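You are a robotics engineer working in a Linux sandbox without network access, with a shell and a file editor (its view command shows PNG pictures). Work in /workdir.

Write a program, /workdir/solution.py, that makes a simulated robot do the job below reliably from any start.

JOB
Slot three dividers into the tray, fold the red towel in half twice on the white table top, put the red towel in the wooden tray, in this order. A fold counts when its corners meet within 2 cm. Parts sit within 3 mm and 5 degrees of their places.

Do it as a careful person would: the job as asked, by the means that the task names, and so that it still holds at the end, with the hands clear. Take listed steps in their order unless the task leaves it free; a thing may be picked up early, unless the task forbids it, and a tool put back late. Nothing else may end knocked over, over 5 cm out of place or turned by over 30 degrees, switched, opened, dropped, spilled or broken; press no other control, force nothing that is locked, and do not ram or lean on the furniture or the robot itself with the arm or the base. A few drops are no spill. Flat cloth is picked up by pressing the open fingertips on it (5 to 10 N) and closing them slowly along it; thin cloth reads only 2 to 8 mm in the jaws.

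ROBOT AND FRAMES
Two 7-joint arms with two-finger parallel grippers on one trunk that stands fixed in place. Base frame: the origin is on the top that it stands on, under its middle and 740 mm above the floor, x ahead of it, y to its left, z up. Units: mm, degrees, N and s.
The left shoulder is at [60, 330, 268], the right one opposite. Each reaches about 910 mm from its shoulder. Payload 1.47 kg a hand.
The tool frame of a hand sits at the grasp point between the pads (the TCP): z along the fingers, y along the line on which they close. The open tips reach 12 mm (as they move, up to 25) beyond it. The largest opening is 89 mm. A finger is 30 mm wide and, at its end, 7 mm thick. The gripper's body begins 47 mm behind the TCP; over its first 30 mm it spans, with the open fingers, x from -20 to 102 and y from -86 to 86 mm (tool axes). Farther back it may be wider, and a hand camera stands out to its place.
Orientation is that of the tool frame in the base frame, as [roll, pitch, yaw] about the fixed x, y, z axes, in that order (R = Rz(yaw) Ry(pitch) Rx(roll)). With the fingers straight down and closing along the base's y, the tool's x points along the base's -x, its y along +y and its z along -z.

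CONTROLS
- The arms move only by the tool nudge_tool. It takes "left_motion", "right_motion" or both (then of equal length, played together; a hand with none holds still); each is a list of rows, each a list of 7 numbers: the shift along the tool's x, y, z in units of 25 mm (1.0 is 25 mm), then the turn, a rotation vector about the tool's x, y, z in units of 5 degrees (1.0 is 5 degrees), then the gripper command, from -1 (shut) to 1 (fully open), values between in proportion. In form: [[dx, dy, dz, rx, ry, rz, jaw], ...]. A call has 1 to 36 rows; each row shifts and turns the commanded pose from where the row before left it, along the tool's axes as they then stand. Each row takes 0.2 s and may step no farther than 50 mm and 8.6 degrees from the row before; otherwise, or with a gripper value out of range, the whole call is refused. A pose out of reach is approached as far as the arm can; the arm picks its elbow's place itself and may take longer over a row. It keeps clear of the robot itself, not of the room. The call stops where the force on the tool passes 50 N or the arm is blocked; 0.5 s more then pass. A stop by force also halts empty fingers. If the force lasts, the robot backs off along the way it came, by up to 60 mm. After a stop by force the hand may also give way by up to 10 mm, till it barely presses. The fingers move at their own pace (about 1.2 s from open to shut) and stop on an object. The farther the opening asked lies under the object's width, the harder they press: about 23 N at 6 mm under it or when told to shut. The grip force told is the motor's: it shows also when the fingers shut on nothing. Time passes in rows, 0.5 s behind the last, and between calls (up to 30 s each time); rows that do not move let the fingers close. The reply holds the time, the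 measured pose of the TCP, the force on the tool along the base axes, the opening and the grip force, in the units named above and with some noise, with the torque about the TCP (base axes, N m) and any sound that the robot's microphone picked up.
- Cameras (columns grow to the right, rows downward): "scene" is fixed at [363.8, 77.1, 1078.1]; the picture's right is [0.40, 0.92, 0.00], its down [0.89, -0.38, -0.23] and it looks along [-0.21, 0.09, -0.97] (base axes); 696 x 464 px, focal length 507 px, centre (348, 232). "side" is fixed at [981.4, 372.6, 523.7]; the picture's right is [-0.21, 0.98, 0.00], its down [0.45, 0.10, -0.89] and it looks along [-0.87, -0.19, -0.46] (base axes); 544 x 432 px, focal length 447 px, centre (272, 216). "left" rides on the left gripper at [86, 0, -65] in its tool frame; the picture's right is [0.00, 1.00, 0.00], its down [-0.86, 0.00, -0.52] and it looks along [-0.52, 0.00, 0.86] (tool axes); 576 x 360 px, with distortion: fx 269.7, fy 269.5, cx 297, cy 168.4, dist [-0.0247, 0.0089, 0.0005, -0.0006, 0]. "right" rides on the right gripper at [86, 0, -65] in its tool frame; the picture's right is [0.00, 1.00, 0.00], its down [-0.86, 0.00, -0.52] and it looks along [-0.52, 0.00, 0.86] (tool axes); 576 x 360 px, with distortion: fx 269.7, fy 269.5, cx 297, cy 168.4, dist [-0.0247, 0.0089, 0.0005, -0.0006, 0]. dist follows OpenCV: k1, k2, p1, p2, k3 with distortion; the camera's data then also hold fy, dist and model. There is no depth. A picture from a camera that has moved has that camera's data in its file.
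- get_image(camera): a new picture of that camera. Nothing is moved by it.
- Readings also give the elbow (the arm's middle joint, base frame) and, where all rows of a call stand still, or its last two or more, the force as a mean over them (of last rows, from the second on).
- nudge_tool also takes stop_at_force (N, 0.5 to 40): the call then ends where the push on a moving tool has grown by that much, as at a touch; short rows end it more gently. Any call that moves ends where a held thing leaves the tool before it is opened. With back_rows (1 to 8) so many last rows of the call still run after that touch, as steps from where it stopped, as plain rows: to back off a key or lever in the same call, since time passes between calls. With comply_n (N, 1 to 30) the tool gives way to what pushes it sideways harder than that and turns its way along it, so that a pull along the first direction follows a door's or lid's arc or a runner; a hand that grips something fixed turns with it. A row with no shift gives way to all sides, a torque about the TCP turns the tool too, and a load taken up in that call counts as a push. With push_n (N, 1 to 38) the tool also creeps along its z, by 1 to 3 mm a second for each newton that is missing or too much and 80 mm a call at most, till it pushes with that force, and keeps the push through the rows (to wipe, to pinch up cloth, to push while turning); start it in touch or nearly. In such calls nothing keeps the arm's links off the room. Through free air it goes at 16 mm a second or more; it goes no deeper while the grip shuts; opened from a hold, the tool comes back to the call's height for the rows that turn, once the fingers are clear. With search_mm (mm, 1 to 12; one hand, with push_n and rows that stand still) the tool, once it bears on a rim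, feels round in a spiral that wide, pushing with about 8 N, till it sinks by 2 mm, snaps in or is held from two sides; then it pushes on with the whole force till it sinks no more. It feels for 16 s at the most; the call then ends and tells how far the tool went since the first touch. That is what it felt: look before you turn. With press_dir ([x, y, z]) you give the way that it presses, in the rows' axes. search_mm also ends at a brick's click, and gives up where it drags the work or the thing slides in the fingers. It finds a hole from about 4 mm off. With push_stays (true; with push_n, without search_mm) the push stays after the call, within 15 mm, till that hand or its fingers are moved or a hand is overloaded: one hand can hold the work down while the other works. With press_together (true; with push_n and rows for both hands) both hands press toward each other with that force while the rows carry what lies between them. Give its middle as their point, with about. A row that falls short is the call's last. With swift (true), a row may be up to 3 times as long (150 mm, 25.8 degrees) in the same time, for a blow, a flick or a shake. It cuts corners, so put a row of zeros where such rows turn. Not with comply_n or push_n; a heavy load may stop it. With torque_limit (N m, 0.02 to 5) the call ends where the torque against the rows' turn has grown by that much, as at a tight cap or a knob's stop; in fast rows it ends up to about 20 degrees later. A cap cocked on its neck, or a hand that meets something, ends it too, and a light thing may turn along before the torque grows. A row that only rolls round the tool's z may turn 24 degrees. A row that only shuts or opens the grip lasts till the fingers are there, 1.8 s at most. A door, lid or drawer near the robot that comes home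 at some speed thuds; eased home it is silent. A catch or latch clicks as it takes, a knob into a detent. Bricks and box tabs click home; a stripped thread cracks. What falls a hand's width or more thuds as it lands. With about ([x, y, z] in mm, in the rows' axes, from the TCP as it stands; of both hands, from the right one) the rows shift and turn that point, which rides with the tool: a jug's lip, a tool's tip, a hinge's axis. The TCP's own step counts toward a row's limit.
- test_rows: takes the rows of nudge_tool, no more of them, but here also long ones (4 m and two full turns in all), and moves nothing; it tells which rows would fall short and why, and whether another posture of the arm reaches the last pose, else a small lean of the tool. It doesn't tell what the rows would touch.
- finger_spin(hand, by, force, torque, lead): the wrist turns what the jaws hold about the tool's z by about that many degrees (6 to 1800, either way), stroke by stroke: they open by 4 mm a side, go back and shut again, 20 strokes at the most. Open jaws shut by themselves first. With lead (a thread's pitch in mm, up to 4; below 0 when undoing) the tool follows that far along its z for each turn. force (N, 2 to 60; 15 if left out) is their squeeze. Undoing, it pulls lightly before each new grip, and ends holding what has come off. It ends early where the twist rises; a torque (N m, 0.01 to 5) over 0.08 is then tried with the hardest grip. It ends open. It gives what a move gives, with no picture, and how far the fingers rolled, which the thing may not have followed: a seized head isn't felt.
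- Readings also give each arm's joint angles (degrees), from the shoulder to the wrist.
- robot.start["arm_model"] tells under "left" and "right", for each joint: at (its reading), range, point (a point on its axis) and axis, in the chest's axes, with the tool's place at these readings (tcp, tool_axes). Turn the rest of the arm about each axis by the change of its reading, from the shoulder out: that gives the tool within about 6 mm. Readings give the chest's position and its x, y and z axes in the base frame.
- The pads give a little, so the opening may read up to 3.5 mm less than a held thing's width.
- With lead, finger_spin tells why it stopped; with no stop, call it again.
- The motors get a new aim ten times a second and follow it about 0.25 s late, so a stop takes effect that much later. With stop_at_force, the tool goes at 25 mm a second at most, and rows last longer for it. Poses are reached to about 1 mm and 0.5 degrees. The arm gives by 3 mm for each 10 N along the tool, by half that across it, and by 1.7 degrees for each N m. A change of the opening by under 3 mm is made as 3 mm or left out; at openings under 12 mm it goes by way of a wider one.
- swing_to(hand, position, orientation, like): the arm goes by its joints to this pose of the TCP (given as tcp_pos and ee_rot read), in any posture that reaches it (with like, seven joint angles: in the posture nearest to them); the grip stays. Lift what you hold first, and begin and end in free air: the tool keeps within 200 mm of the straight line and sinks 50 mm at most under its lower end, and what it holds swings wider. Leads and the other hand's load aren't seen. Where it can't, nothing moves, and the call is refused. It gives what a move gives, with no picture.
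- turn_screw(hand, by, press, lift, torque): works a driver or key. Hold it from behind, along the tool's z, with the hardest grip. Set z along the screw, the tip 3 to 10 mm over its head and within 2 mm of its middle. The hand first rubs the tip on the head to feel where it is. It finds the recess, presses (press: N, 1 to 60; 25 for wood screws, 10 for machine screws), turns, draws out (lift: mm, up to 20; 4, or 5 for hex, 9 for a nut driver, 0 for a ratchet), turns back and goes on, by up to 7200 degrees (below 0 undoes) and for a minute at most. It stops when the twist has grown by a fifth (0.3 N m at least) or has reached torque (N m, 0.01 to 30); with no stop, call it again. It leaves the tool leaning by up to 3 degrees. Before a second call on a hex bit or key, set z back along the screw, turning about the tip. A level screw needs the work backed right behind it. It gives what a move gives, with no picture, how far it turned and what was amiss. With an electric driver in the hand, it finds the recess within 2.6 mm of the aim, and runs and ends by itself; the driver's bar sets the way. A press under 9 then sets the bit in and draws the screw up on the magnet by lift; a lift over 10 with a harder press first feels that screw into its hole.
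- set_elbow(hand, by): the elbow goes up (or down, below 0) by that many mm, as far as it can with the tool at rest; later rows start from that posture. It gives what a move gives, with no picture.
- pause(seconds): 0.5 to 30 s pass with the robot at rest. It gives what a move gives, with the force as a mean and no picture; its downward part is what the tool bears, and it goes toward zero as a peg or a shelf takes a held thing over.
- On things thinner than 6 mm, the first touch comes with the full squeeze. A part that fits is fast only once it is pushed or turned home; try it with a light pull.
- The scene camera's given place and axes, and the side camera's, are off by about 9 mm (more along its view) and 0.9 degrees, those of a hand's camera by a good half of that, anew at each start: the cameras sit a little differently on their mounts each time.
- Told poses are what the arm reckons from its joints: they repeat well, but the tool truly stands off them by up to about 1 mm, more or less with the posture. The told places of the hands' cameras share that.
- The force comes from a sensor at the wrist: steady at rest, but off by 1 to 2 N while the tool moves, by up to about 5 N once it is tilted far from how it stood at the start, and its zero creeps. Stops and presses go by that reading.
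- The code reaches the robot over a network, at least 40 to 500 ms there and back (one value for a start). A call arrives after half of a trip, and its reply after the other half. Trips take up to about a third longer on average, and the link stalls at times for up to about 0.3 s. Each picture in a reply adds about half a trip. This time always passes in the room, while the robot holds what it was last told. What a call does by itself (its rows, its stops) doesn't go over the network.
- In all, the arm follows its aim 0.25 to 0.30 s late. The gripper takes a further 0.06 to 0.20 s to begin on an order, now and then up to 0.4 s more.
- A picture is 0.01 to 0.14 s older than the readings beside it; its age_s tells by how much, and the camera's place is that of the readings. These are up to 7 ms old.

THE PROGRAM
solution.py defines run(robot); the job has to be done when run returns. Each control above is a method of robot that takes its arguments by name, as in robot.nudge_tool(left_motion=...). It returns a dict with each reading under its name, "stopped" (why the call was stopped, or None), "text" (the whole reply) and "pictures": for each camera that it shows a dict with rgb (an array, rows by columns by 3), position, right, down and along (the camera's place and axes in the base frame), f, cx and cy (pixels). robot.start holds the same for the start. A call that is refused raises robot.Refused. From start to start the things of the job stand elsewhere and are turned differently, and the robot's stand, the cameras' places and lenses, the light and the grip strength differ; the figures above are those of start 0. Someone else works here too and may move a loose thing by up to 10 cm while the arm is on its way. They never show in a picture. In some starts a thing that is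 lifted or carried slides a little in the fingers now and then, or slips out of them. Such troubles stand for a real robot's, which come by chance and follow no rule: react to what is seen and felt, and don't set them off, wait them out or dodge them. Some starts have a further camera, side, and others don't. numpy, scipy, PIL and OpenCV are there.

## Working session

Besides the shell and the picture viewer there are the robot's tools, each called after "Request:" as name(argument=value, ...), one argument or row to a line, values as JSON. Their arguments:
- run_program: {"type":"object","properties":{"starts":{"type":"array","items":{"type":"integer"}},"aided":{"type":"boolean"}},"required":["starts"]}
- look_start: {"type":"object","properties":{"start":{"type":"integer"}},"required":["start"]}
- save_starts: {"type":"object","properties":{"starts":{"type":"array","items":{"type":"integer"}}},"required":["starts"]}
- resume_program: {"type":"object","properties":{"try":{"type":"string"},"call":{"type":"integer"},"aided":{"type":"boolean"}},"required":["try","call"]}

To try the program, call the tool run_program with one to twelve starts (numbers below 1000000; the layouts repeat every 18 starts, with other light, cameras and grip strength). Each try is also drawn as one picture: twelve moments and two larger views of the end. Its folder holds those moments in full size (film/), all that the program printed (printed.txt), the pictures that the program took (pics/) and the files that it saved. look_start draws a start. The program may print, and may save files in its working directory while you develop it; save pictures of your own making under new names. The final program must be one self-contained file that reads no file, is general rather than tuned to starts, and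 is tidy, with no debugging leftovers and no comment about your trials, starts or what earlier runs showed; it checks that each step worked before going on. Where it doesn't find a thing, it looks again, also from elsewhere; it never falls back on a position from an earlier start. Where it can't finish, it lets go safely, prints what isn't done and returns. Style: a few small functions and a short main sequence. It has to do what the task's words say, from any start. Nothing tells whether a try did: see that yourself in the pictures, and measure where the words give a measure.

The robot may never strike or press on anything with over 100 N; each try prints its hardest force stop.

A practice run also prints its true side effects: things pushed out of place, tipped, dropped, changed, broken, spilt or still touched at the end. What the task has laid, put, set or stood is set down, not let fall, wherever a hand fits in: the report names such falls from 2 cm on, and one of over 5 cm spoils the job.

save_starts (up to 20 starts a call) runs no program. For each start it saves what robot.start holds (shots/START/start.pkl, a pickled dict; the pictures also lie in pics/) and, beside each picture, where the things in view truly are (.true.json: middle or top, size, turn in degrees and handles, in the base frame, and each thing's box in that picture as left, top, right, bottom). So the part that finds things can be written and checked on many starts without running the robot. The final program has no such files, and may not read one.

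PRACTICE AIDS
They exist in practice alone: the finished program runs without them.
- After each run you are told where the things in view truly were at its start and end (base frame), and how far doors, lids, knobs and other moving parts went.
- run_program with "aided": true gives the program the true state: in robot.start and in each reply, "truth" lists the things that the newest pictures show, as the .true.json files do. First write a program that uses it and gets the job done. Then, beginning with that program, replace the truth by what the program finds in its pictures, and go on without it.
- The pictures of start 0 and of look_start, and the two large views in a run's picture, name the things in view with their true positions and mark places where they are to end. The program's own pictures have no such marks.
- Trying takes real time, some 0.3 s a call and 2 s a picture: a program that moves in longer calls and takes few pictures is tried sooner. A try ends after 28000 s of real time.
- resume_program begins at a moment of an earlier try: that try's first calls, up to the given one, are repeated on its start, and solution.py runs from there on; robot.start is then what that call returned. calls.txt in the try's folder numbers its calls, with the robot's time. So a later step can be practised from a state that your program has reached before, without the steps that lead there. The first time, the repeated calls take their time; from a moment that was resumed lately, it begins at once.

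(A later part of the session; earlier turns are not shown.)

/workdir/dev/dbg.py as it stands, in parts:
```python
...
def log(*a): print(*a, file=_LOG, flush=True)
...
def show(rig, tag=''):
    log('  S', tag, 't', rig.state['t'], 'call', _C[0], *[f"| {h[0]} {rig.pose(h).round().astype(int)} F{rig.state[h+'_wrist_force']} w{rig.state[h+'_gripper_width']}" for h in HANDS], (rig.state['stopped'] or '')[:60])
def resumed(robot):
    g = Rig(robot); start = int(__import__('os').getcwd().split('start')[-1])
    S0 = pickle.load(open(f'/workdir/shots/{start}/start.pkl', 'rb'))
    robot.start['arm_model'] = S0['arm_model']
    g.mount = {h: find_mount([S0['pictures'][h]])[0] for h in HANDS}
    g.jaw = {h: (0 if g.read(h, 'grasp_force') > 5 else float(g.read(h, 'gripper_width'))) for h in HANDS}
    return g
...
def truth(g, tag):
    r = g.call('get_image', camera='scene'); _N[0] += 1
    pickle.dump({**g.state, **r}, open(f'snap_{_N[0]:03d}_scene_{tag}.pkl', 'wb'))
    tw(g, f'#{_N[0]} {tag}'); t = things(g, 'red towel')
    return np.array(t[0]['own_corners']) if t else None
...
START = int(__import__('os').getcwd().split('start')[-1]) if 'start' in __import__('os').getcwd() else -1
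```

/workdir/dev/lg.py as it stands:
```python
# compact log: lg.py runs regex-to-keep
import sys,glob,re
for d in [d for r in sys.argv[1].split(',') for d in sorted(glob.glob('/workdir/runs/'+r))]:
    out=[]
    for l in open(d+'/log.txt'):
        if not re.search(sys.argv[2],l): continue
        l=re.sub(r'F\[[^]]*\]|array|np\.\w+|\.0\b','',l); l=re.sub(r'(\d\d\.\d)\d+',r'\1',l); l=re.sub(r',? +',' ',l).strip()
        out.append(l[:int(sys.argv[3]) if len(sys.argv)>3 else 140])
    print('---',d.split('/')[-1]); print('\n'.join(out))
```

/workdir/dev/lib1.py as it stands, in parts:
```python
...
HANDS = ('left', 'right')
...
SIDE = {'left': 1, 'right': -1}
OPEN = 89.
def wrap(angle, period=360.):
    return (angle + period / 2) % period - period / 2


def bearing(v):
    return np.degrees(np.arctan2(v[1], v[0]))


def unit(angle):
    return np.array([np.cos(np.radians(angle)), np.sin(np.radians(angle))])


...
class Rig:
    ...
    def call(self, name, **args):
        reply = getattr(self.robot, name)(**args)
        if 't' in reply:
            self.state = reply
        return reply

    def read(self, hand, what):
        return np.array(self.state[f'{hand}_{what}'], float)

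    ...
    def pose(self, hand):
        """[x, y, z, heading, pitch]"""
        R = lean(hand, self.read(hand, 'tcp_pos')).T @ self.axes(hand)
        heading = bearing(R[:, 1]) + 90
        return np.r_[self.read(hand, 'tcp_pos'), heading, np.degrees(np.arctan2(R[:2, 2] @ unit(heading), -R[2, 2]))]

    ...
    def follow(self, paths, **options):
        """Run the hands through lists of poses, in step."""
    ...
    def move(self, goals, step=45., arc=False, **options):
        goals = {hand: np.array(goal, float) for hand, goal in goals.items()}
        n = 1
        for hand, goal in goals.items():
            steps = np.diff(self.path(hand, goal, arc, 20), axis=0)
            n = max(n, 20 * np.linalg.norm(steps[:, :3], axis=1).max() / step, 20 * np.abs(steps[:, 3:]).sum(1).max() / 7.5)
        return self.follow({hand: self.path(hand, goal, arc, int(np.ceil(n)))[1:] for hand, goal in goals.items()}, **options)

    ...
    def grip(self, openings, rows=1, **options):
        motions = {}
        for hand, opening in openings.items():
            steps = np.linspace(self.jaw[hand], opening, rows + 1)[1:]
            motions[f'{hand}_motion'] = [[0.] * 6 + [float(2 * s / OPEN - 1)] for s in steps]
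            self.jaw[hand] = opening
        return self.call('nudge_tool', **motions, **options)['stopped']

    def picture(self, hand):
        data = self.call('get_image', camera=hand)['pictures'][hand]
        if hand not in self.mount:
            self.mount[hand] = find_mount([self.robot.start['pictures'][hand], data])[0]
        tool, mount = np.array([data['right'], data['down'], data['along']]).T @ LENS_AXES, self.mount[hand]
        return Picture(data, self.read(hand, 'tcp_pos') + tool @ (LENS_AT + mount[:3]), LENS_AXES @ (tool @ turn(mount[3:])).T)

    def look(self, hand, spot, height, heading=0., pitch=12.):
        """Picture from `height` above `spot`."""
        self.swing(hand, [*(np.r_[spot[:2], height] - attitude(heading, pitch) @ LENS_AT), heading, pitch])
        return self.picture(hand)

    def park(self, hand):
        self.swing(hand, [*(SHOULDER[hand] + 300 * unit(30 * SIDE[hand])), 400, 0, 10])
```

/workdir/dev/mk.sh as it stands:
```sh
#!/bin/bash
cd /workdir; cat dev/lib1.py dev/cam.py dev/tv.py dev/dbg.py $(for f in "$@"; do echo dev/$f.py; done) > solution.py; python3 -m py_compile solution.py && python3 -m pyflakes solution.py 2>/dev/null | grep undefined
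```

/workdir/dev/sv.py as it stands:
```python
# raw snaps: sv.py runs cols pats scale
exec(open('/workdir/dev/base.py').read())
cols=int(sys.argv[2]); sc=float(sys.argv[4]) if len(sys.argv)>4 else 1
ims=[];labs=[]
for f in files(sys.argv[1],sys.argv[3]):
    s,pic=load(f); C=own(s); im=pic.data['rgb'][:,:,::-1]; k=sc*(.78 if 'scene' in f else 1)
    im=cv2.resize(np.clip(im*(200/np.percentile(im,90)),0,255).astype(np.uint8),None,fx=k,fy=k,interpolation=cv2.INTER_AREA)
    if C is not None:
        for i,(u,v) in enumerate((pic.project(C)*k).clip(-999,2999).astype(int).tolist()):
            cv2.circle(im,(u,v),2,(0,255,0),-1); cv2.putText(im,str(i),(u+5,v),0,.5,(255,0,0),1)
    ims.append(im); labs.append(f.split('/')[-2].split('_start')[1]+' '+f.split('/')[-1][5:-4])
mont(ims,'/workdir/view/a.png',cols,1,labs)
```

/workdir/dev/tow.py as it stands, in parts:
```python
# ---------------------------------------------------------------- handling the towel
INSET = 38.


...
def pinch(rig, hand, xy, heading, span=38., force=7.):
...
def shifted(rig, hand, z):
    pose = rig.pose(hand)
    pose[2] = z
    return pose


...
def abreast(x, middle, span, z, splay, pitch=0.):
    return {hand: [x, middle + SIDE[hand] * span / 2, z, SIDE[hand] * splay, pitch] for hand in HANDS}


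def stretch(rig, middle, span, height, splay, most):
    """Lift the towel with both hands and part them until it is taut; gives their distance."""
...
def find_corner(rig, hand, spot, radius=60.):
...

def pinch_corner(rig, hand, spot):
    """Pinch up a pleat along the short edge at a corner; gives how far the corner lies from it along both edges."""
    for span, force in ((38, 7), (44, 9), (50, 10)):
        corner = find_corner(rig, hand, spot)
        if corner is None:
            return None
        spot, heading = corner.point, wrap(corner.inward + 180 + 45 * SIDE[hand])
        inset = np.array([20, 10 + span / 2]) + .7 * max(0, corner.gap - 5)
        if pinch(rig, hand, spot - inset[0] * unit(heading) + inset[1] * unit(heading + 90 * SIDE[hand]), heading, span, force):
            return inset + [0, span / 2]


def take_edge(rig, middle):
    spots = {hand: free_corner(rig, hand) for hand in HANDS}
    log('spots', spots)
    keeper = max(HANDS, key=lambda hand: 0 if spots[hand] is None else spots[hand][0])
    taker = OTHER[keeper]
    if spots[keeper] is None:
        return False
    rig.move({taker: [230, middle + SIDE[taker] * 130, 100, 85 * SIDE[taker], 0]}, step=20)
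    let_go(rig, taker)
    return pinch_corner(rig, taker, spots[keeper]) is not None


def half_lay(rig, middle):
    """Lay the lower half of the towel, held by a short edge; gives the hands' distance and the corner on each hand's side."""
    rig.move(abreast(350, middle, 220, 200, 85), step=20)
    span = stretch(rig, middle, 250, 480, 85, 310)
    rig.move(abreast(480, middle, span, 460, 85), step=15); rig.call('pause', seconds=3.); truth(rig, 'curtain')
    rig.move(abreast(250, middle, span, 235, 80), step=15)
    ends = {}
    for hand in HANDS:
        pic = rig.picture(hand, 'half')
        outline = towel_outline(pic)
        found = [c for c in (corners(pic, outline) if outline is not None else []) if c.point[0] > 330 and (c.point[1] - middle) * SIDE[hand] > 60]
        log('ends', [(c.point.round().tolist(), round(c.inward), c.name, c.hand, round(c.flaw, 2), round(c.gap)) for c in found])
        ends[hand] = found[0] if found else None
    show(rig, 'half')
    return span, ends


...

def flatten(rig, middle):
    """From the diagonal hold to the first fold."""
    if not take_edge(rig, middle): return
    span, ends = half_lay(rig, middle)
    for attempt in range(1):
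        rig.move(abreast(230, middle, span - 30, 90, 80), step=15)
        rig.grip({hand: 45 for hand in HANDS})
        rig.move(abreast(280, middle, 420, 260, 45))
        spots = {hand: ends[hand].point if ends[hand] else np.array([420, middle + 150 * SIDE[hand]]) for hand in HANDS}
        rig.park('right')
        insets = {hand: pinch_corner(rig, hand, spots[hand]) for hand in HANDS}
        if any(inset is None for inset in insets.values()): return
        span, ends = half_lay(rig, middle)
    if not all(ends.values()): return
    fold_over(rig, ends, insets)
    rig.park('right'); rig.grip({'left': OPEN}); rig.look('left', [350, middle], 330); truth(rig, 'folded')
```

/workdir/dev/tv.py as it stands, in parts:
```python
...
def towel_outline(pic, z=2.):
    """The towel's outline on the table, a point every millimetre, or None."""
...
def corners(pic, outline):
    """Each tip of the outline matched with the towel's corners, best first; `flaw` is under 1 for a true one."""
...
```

View /workdir/view/a.png

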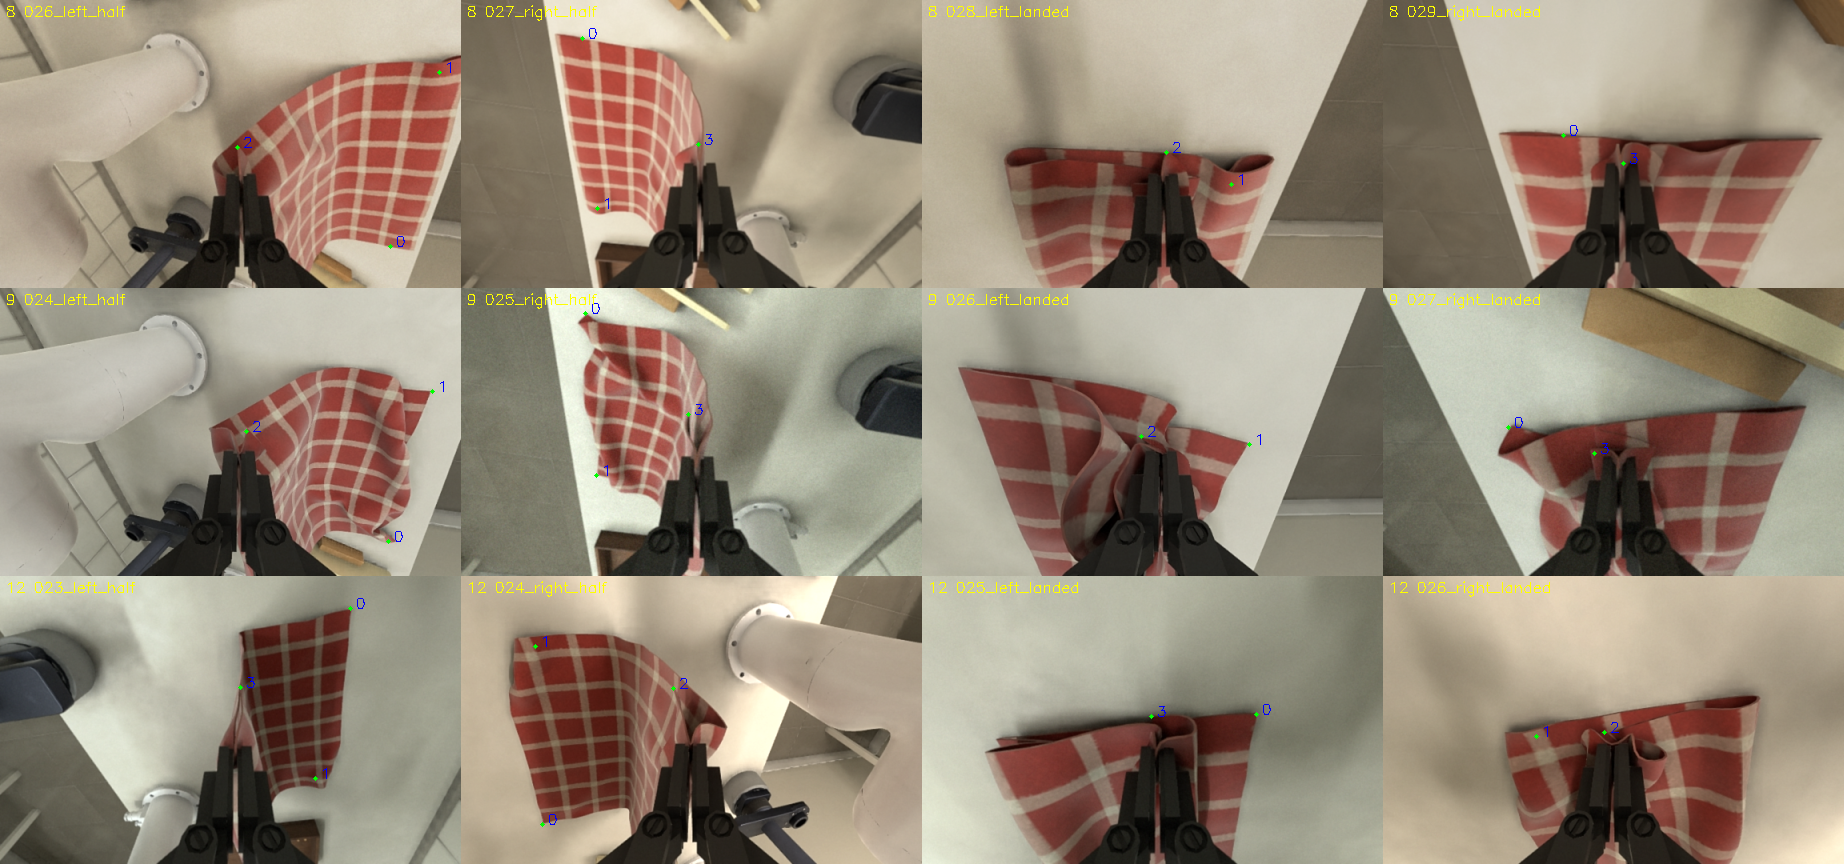

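```bash
cd /workdir && python3 - <<'E'
s=open('dev/tow.py').read()
a=s.index('def half_lay'); b=s.index('def flatten')
s=s[:a]+'''def glide(rig, waypoints, step=14.):
    """Move both hands through waypoints (each a pose for either hand) at an even pace."""
    poses = np.array([[rig.pose(hand) for hand in HANDS]] + [[point[hand] for hand in HANDS] for point in waypoints], float)
    poses[..., 3] = np.unwrap(poses[..., 3], period=360, axis=0)
    way = np.r_[0, np.cumsum(np.linalg.norm(np.diff(poses, axis=0), axis=2).max(1))]
    s = np.linspace(0, way[-1], int(way[-1] / step) + 2)[1:]
    return rig.follow({hand: np.stack([np.interp(s, way, c) for c in poses[:, i].T], 1) for i, hand in enumerate(HANDS)})


def curtain(rig, middle):
    rig.move(abreast(350, middle, 220, 200, 85), step=20)
    return stretch(rig, middle, 250, 480, 85, 310)


def half_lay(rig, middle, span):
    """Lay the lower half of the towel, held by a short edge; gives the corner on each hand's side."""
    rig.move(abreast(555, middle, span, 460, 85), step=15); rig.call('pause', seconds=2.)
    glide(rig, [abreast(x, middle, span, z, 80) for x, z in ((510, 390), (400, 345), (265, 335), (240, 235))])
    ends = {}
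    for hand in HANDS:
        pic = rig.picture(hand, 'half')
        outline = towel_outline(pic)
        found = [c for c in (corners(pic, outline) if outline is not None else []) if c.point[0] > 330 and (c.point[1] - middle) * SIDE[hand] > 60]
        log('ends', [(c.point.round().tolist(), round(c.inward), c.name, c.hand, round(c.flaw, 2), round(c.gap)) for c in found])
        ends[hand] = found[0].point if found else None
    show(rig, 'half')
    return ends


def fold_over(rig, ends, insets, spread=44.):
    start = {hand: rig.pose(hand) for hand in HANDS}
    heading = bearing(ends['left'] - ends['right']) - 90
    ahead = np.r_[unit(heading), 0, 0, 0]
    goals = {hand: np.r_[ends[hand] - insets[hand] @ [unit(heading + 90 * SIDE[hand]), unit(heading)], 31, heading + 90 * SIDE[hand], 0]
             for hand in HANDS}
    arc = []
    for a in np.linspace(0, np.pi / 2, 8)[1:]:
        arc.append({})
        for hand in HANDS:
            way = goals[hand] + 12 * ahead + [0, 0, 18, 0, 0] - start[hand]
            way[3] = wrap(way[3])
            arc[-1][hand] = start[hand] + way * np.array([np.sin(a), np.sin(a), 1 - np.cos(a), np.sin(a), 1])
    glide(rig, arc)
    for hand in HANDS: rig.picture(hand, 'landed')
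    rig.move(goals, step=6); show(rig, 'landed')
    rig.grip({hand: 0 for hand in HANDS}, 5, push_n=4); show(rig, 'landed')
    for hand in HANDS: rig.picture(hand, 'landed')
    motions = {f'{hand}_motion': [[0, -SIDE[hand] * spread / 2 / 25 / 10, 0, 0, 0, 0, 2 * spread * (i + 1) / 10 / OPEN - 1] for i in range(10)] for hand in HANDS}
    rig.call('nudge_tool', **motions, push_n=4); show(rig, 'spread')
    rig.jaw = {hand: spread for hand in HANDS}
    for hand in HANDS: rig.picture(hand, 'landed')
    rig.move({hand: shifted(rig, hand, 120) for hand in HANDS}, step=15)
    for hand in HANDS: rig.picture(hand, 'landed')


'''+s[b:]
open('dev/tow.py','w').write(s)
E
cat > dev/x9.py <<'E'
@guarded
def run(robot):
    rig = resumed(robot); middle = 160 * (1 if START % 18 in (0, 3, 8, 9, 10, 13, 17) else -1)
    span = rig.pose('left')[1] - rig.pose('right')[1]
    half_lay(rig, middle, span)
    C = truth(rig, 'half'); C = C[np.argsort(C[:, 2])[:2]]; C = C[np.argsort(-C[:, 1])]
    fold_over(rig, dict(zip(HANDS, C[:, :2])), {hand: np.array([20, 48.]) for hand in HANDS})
    rig.park('right'); rig.grip({'left': OPEN}); rig.look('left', [400, middle], 330)
E
dev/mk.sh tow x9
```

```text
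(no output)
```

Request:
resume_program(
  try="runs/033_start8",
  call=128,
  aided=true,
)

```text
start 8: the program ran to its end; ended at 265 s after 24 calls; force stops 0; side effects: none; picture: runs/034_start8/film.png
truly, at the start (base frame, mm): tray divider middle [262.0, -159.0, 30.0], turned 145.0 degrees; tray divider middle [284.0, -126.0, 30.0], turned 145.0 degrees; tray divider middle [307.0, -93.0, 30.0], turned 145.0 degrees; red towel middle [210.0, 162.0, 20.0], its own corners [[270.0, 258.0, 1.0], [165.0, 260.0, 3.0], [83.0, 53.0, 1.0], [297.0, 104.0, 1.0]], 28% lying open; white table top top [100.0, 200.0, 0.0], turned 90.0 degrees; wooden tray top [274.0, 550.0, 6.0], turned 90.0 degrees; wooden tray middle [222.0, 550.0, 20.0], turned 90.0 degrees; slotted block middle [284.0, -126.0, 11.0], turned 145.0 degrees
truly, at the end (base frame, mm): tray divider middle [262.0, -159.0, 30.0], turned 145.0 degrees; tray divider middle [284.0, -126.0, 30.0], turned 145.0 degrees; tray divider middle [307.0, -93.0, 30.0], turned 145.0 degrees; red towel middle [280.0, 167.0, 4.0], its own corners [[333.0, 2.0, 1.0], [360.0, 325.0, 1.0], [318.0, 328.0, 9.0], [329.0, 26.0, 2.0]], 38% lying open; white table top top [100.0, 200.0, 0.0], turned 90.0 degrees; wooden tray top [274.0, 550.0, 6.0], turned 90.0 degrees; slotted block middle [284.0, -126.0, 11.0], turned 145.0 degrees
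```

```bash
cd /workdir && python3 dev/lg.py '034*' 'ends| S |T #(3|4|6|8|10|12) |STOP|SHORT|ELBOW|Error' 125; python3 dev/sv.py '034*' 4 'left,right' 0.8
```

```text
--- 034_start8
ends [([350 334] -129 1 'left' 0.75 4)]
ends [([390 15] 142 0 'right' 0.52 3)]
S half t 240.8 call 5 | l [239 298 236 80 0] w2 | r [241 22 235 -80 0] w2.5
T #3 half t 240.8 call 6 ([[391 14 1] [351 332 1] [230 325 204] [243 7 195]] 0.41 226)
T #4 landed t 246.6 call 8 ([[389 12 1] [351 332 1] [311 329 14] [348 15 10]] 0.38 40)
S landed t 248.6 call 10 | l [307 306 32 97 0] w2 | r [342 29 32 -83 0] w2.5
S landed t 250.3 call 11 | l [307 306 31 97 0] w2 | r [342 29 30 -83 0] w2.5
T #6 landed t 250.3 call 12 ([[372 9 1] [360 333 1] [309 332 1] [342 20 3]] 0.37 22)
S spread t 253.5 call 14 | l [285 304 28 98 0] w44.5 | r [321 24 28 -83 0] w44.5
T #8 landed t 253.5 call 15 ([[334 1 1] [362 327 1] [310 333 4] [330 22 2]] 0.38 19)
T #10 landed t 255.8 call 18 ([[333 2 1] [360 325 1] [318 328 9] [329 26 2]] 0.38 22)
T #12 run t 265.2 call 24 ([[333 2 1] [360 325 1] [318 328 9] [329 26 2]] 0.38 22)
```

View /workdir/view/a.png

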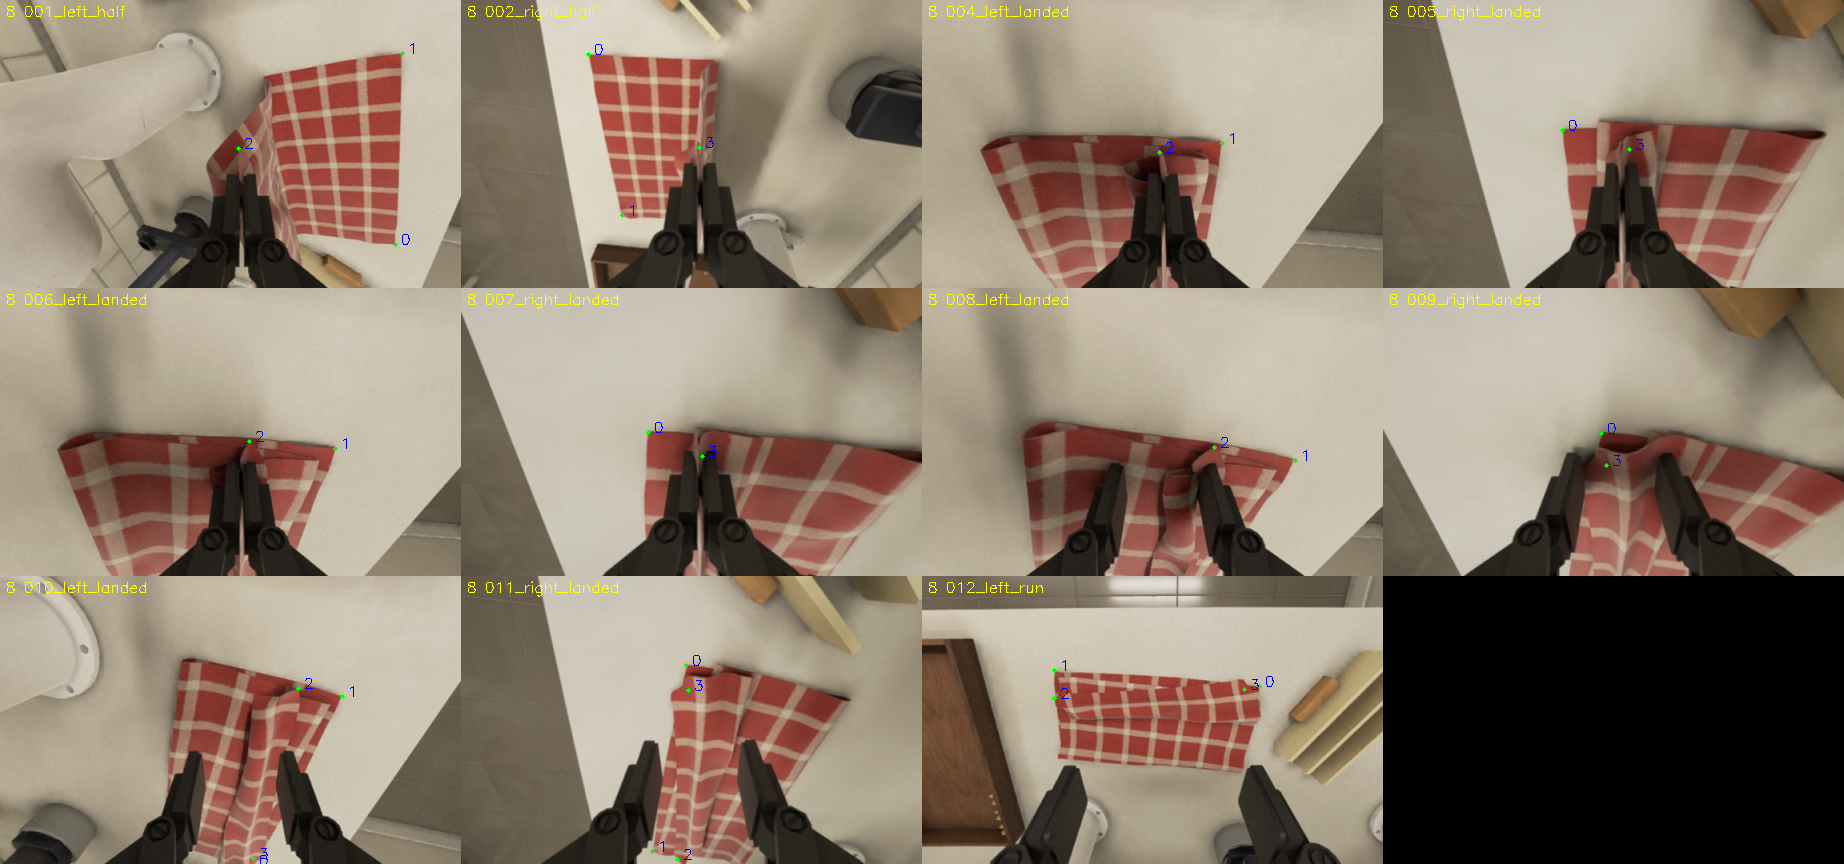

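```bash
cd /workdir && python3 dev/sv.py '033_start2,033_start5' 4 'air,corner' 0.7; python3 dev/lg.py 033_start2 'air|lowest|STOP|heap' 150
```

```text
--- 033_start2
S heap t 33.2 call 15 | l [320 479 400 0 10] w88.7 | r [190 -89 52 62 0] w1.9
lowest (([341.  -26.1 383.5]) [60.0 65.5 56.1])
lowest (([334.6 -31.5 383.2]) [54.6 43.6 19.8])
T #11 air t 66.9 call 37 ([[325 -55 425] [394 -110 453] [318 -25 393] [335 -29 381]] 0.12 672)
S air t 69.4 call 38 | l [338 -28 392 50 -90] w2.5 | r [330 -70 690 119 20] w1.9
lowest (([328.6 -44.3 234.5]) [58.4 58.2 57.3])
lowest (([361.3 -42.9 247.7]) [57.8 57.3 48.7])
T #19 air t 116.7 call 64 ([[395 -5 291] [327 3 274] [330 -82 683] [324 -75 691]] 0.09 691)
S air t 119.1 call 65 | l [330 -70 690 229 20] w2.5 | r [365 -47 257 -50 -90] w12.4
lowest (([ 272.7 -129.4 249.8]) [66.4 67.7 59.2])
lowest (([ 317.6 -147.7 257.7]) [75.8 59.5 59.4])
T #27 air t 167 call 92 ([[345 -54 524] [289 -51 603] [333 -137 263] [329 -157 256]] 0.12 698)
S air t 170.4 call 93 | l [ 321 -143 267 50 -90] w1.2 | r [330 -69 689 119 20] w3.1
lowest (([345.1 7.3 158.2]) [61.3 59.2 51.1])
lowest (([413.7 -55.7 172. ]) [51.1 33.8 15.4])
STOP 217.6 stopped in row 5 (right hand): the arm was blocked (hand on something outside); the commanded pose is now the measured one
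T #35 air t 219.5 call 119 ([[413 -61 172] [352 -63 274] [329 -65 694] [397 -98 416]] 0.11 699)
S air t 222.1 call 120 | l [331 -70 689 229 20] w0.9 | r [417 -60 182 -50 -90] w1.6
```

View /workdir/view/a.png

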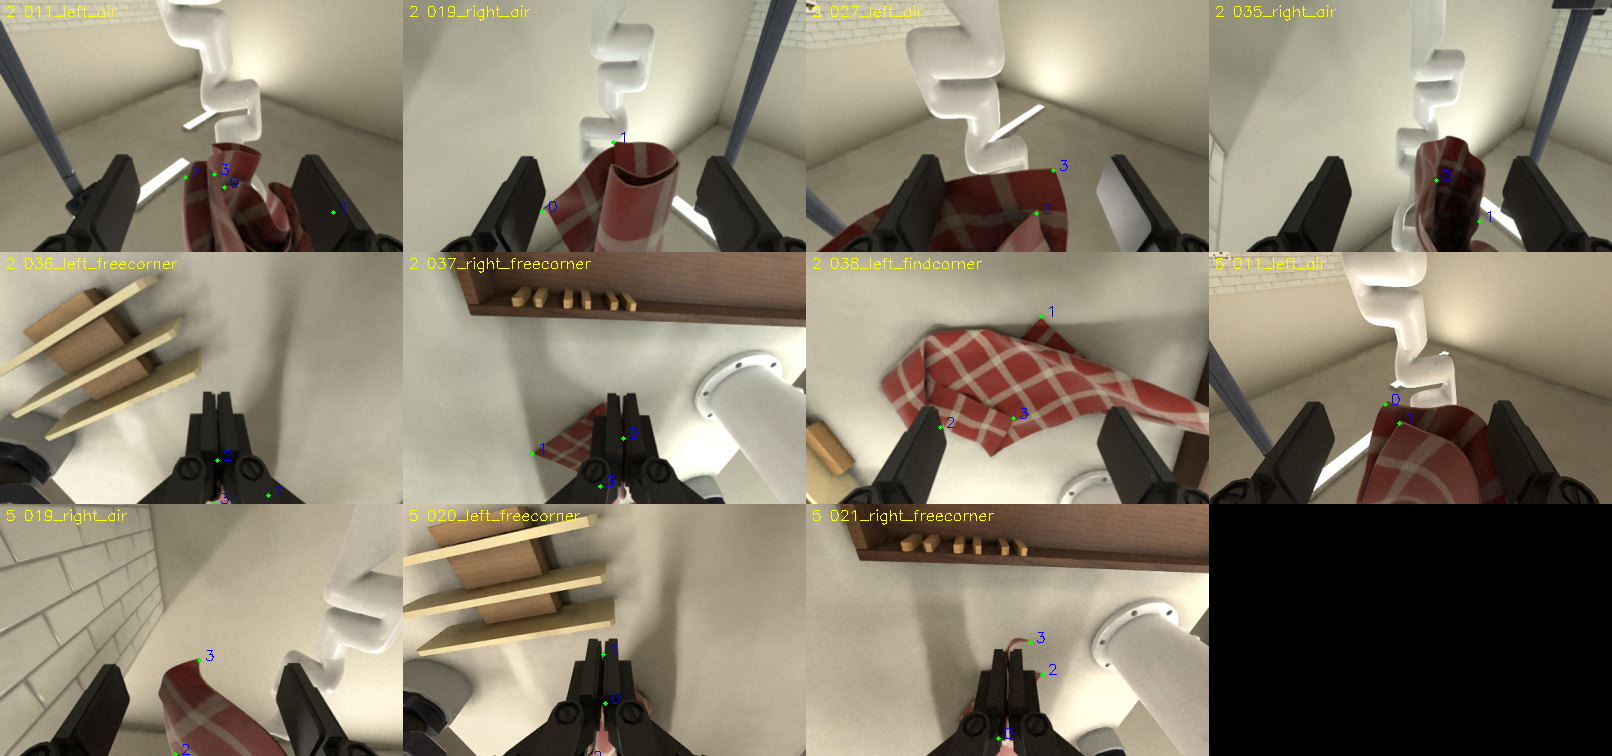

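```bash
cd /workdir && python3 - <<'E'
s=open('dev/tow.py').read()
a=s.index('def pinch_corner'); b=s.index('def take_edge')
s=s[:a]+'''def pinch_corner(rig, hand, spot):
    """Pinch up a corner along its middle line; gives how far its tip stands out from the TCP."""
    for span, force in ((46, 7), (52, 9), (58, 10)):
        corner = find_corner(rig, hand, spot)
        if corner is None:
            return None
        spot, inset = corner.point, span / 2 + max(17, corner.gap + 12)
        if pinch(rig, hand, spot + inset * unit(corner.inward), wrap(corner.inward + 180), span, force):
            return inset


'''+s[b:]
a=s.index('def curtain'); b=s.index('def flatten')
s=s[:a]+'''def curtain(rig, middle):
    rig.move(abreast(350, middle, 200, 200, SPLAY), step=20)
    return stretch(rig, middle, 215, 480, SPLAY, 310)


def lying_corners(rig, middle):
    ends = {}
    for hand in HANDS:
        pic = rig.picture(hand, 'half')
        outline = towel_outline(pic)
        found = [c for c in (corners(pic, outline) if outline is not None else []) if c.point[0] > 330 and (c.point[1] - middle) * SIDE[hand] > 60]
        log('ends', [(c.point.round().tolist(), round(c.inward), c.name, c.hand, round(c.flaw, 2), round(c.gap)) for c in found])
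        ends[hand] = found[0].point if found else None
    return ends


def half_lay(rig, middle, span):
    """Lay the lower half of the towel, held by a short edge; gives the corner on each hand's side."""
    rig.move(abreast(555, middle, span, 450, SPLAY), step=15); rig.call('pause', seconds=2.)
    glide(rig, [abreast(x, middle, span, z, SPLAY) for x, z in ((510, 380), (400, 325), (285, 315), (220, 210))])
    show(rig, 'half')
    return lying_corners(rig, middle)


def fold_over(rig, ends, insets):
    start = {hand: rig.pose(hand) for hand in HANDS}
    heading, centre = bearing(ends['left'] - ends['right']) - 90, (ends['left'] + ends['right']) / 2
    span = np.linalg.norm(start['left'][:2] - start['right'][:2])
    lead = np.mean(list(insets.values())) * np.cos(np.radians(SPLAY))

    def at(ahead, z):
        return {hand: [*(centre + ahead * unit(heading) + span / 2 * unit(heading + 90 * SIDE[hand])), z, heading + SPLAY * SIDE[hand], 0] for hand in HANDS}

    arc = [at(-205 + (205 - lead) * np.sin(a), 33 + 165 * np.cos(a)) for a in np.linspace(0, np.pi / 2, 8)]
    glide(rig, arc); show(rig, 'landed')
    for hand in HANDS: rig.picture(hand, 'landed')
    rig.grip({hand: 50 for hand in HANDS}, 6)
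    rig.move({hand: shifted(rig, hand, 120) for hand in HANDS}, step=15)
    for hand in HANDS: rig.picture(hand, 'landed')


'''+s[b:]
s=s.replace("INSET = 38.","INSET = 38.\nSPLAY = 70.")
open('dev/tow.py','w').write(s)
E
cat > dev/x9.py <<'E'
@guarded
def run(robot):
    rig = resumed(robot); middle = 160 * (1 if START % 18 in (0, 3, 8, 9, 10, 13, 17) else -1)
    C = truth(rig, 'half'); C = C[np.argsort(-C[:, 0])[:2]]; C = C[np.argsort(-C[:, 1])]
    rig.park('right')
    insets = {hand: pinch_corner(rig, hand, c[:2]) for hand, c in zip(HANDS, C)}
    span = curtain(rig, middle)
    half_lay(rig, middle, span)
    C = truth(rig, 'half'); C = C[np.argsort(C[:, 2])[:2]]; C = C[np.argsort(-C[:, 1])]
    fold_over(rig, dict(zip(HANDS, C[:, :2])), insets)
    rig.park('right'); rig.grip({'left': OPEN}); rig.look('left', [400, middle], 330)
E
dev/mk.sh tow x9
```

```text
(no output)
```

Request:
resume_program(
  try="runs/033_start8",
  call=100,
  aided=true,
)

```text
start 8: the program ran to its end; ended at 254 s after 43 calls; force stops 0; side effects: lt towel is still touched; picture: runs/035_start8/film.png
truly, at the start (base frame, mm): tray divider middle [262.0, -159.0, 30.0], turned 145.0 degrees; tray divider middle [284.0, -126.0, 30.0], turned 145.0 degrees; tray divider middle [307.0, -93.0, 30.0], turned 145.0 degrees; red towel middle [210.0, 162.0, 20.0], its own corners [[270.0, 258.0, 1.0], [165.0, 260.0, 3.0], [83.0, 53.0, 1.0], [297.0, 104.0, 1.0]], 28% lying open; white table top top [100.0, 200.0, 0.0], turned 90.0 degrees; wooden tray top [274.0, 550.0, 6.0], turned 90.0 degrees; wooden tray middle [222.0, 550.0, 20.0], turned 90.0 degrees; slotted block middle [284.0, -126.0, 11.0], turned 145.0 degrees
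truly, at the end (base frame, mm): tray divider middle [262.0, -159.0, 30.0], turned 145.0 degrees; tray divider middle [284.0, -126.0, 30.0], turned 145.0 degrees; tray divider middle [307.0, -93.0, 30.0], turned 145.0 degrees; red towel middle [348.0, 292.0, 33.0], its own corners [[491.0, 357.0, -123.0], [466.0, 279.0, -32.0], [218.0, 356.0, 191.0], [373.0, 305.0, 11.0]], 27% lying open; white table top top [100.0, 200.0, 0.0], turned 90.0 degrees; wooden tray top [274.0, 550.0, 6.0], turned 90.0 degrees; slotted block middle [284.0, -126.0, 11.0], turned 145.0 degrees; wooden tray middle [222.0, 550.0, 20.0], turned 90.0 degrees
crashed
```

Request:
resume_program(
  try="runs/033_start12",
  call=94,
  aided=true,
)

```text
start 12: the program ran to its end; ended at 312 s after 39 calls; force stops 0; side effects: none; picture: runs/036_start12/film.png
truly, at the start (base frame, mm): tray divider middle [264.0, 251.0, 30.0], turned -23.0 degrees; tray divider middle [248.0, 214.0, 30.0], turned -23.0 degrees; tray divider middle [233.0, 177.0, 30.0], turned -23.0 degrees; red towel middle [256.0, -124.0, 19.0], its own corners [[168.0, -205.0, 1.0], [268.0, -232.0, 1.0], [390.0, -51.0, 1.0], [231.0, 59.0, 1.0]], 30% lying open; white table top top [300.0, -200.0, 0.0], turned -90.0 degrees; wooden tray top [126.0, -550.0, 6.0], turned -90.0 degrees; slotted block middle [248.0, 214.0, 11.0], turned -23.0 degrees; wooden tray middle [178.0, -550.0, 20.0], turned -90.0 degrees
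truly, at the end (base frame, mm): tray divider middle [264.0, 251.0, 30.0], turned -23.0 degrees; tray divider middle [248.0, 214.0, 30.0], turned -23.0 degrees; tray divider middle [233.0, 177.0, 30.0], turned -23.0 degrees; red towel middle [315.0, -101.0, 5.0], its own corners [[471.0, -40.0, 7.0], [282.0, -191.0, 1.0], [281.0, -241.0, 8.0], [421.0, 34.0, 1.0]], 42% lying open; white table top top [300.0, -200.0, 0.0], turned -90.0 degrees; wooden tray top [126.0, -550.0, 6.0], turned -90.0 degrees; wooden tray middle [178.0, -550.0, 20.0], turned -90.0 degrees
```

```bash
cd /workdir && python3 dev/lg.py '035*,036*' 'ends|stretch| S |T.*(landed|run)|STOP|SHORT|ELBOW|Error' 125; python3 dev/sv.py '035*,036*' 4 'left_half,right_half,landed,run' 0.8
```

```text
--- 035_start8
S pinched t 197.4 call 11 | l [399 306 56 42 0] w2.5 | r [ 320 -480 400 0 10] w45.1
S pinched t 217.7 call 20 | l [399 306 56 42 0] w2.5 | r [393 65 56 -40 0] w0
stretch 311 [0.1 -0.1 0 -0.1 0 -0.2 -0.3 -0.1 -0.1 0.1 0 0.1]
S taut t 238.7 call 37 | l [350 315 480 70 0] w2.5 | r [350 5 480 -70 0] w88.8
S half t 251.9 call 40 | l [220 313 209 70 0] w2.5 | r [219 9 211 -70 0] w88.8
ends []
ends []
TypeError: unsupported operand type(s) for +: 'float' and 'NoneType'
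--- 036_start12
S pinched t 235.7 call 10 | l [385 -48 56 49 0] w2.5 | r [ 320 -480 400 0 10] w45.3
S pinched t 260.2 call 18 | l [385 -48 56 49 0] w2.5 | r [ 417 -290 56 -38 0] w2.5
stretch 231 [0.4 2.6]
S taut t 268.9 call 22 | l [350 -45 480 70 0] w2.5 | r [ 349 -275 480 -70 0] w2.5
S half t 283.4 call 25 | l [221 -49 210 70 0] w1.9 | r [ 220 -270 209 -70 0] w2.5
ends [([412 -11] -136 0 'left' 2.2 9)]
ends [([343 -299] 132 0 'left' 1.68 18)]
S landed t 294.7 call 29 | l [398 -4 33 48 0] w1.9 | r [ 315 -209 34 268 0] w2.5
T #7 landed t 294.7 call 30 ([[460 -25 8] [285 -190 1] [285 -240 10] [410 34 1]] 0.41 27)
T #8 landed t 294.7 call 31 ([[460 -25 8] [285 -190 1] [285 -240 10] [410 34 1]] 0.41 27)
T #9 landed t 302 call 34 ([[471 -40 7] [282 -191 1] [281 -241 8] [421 34 1]] 0.42 33)
T #10 landed t 302 call 35 ([[471 -40 7] [282 -191 1] [281 -241 8] [421 34 1]] 0.42 33)
T #11 run t 310.8 call 39 ([[471 -40 7] [282 -191 1] [281 -241 8] [421 34 1]] 0.42 33)
```

```bash
cd /workdir && python3 dev/lg.py '035*,036*' 'close|T.*(half|findc)' 135; python3 dev/sv.py '035*,036*' 4 'findcorner,left_half,right_half,run' 0.8
```

```text
--- 035_start8
T #1 half t 172.5 call 1 ([[246 13 5] [228 318 6] [429 337 1] [410 32 1]] 0.58 21)
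T #2 findcorner t 180.3 call 6 ([[246 13 5] [228 318 6] [429 337 1] [410 32 1]] 0.58 21)
close [([429 334] -138 2 'left' 0.68 1)]
T #3 findcorner t 203.6 call 15 ([[250 18 5] [240 317 6] [421 341 38] [414 49 1]] 0.54 44)
close [([432 35] 140 3 None 0.57 14) ([433 35] 140 3 None 0.58 14)]
T #4 findcorner t 221 call 23 ([[269 21 6] [238 316 6] [421 341 38] [444 45 1]] 0.53 44)
close [([444 44] 141 3 None 1.21 3)]
T #5 half t 251.9 call 41 ([[490 357 -124] [466 279 -32] [218 356 191] [373 305 11]] 0.27 196)
T #6 half t 251.9 call 42 ([[491 357 -123] [466 279 -32] [218 356 191] [373 305 11]] 0.27 196)
T #7 half t 251.9 call 43 ([[491 357 -123] [466 279 -32] [218 356 191] [373 305 11]] 0.27 196)
--- 036_start12
T #1 half t 207.8 call 1 ([[236 -17 13] [274 -306 3] [403 -339 1] [370 -20 1]] 0.64 18)
T #2 findcorner t 215.7 call 5 ([[236 -17 13] [274 -306 3] [403 -339 1] [370 -20 1]] 0.64 18)
close [([415 -17] -131 0 'left' 0.97 9)]
T #3 findcorner t 239.7 call 13 ([[250 -10 6] [282 -297 3] [413 -321 1] [396 -16 18]] 0.62 50)
close [([450 -313] 142 1 'right' 0.7 3)]
T #4 half t 283.4 call 26 ([[413 -8 5] [327 -217 1] [194 -310 176] [226 -11 166]] 0.45 201)
T #5 half t 283.4 call 27 ([[413 -8 5] [327 -217 1] [194 -310 176] [226 -11 166]] 0.45 201)
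T #6 half t 283.4 call 28 ([[413 -8 5] [327 -217 1] [194 -310 176] [226 -12 166]] 0.45 201)
```

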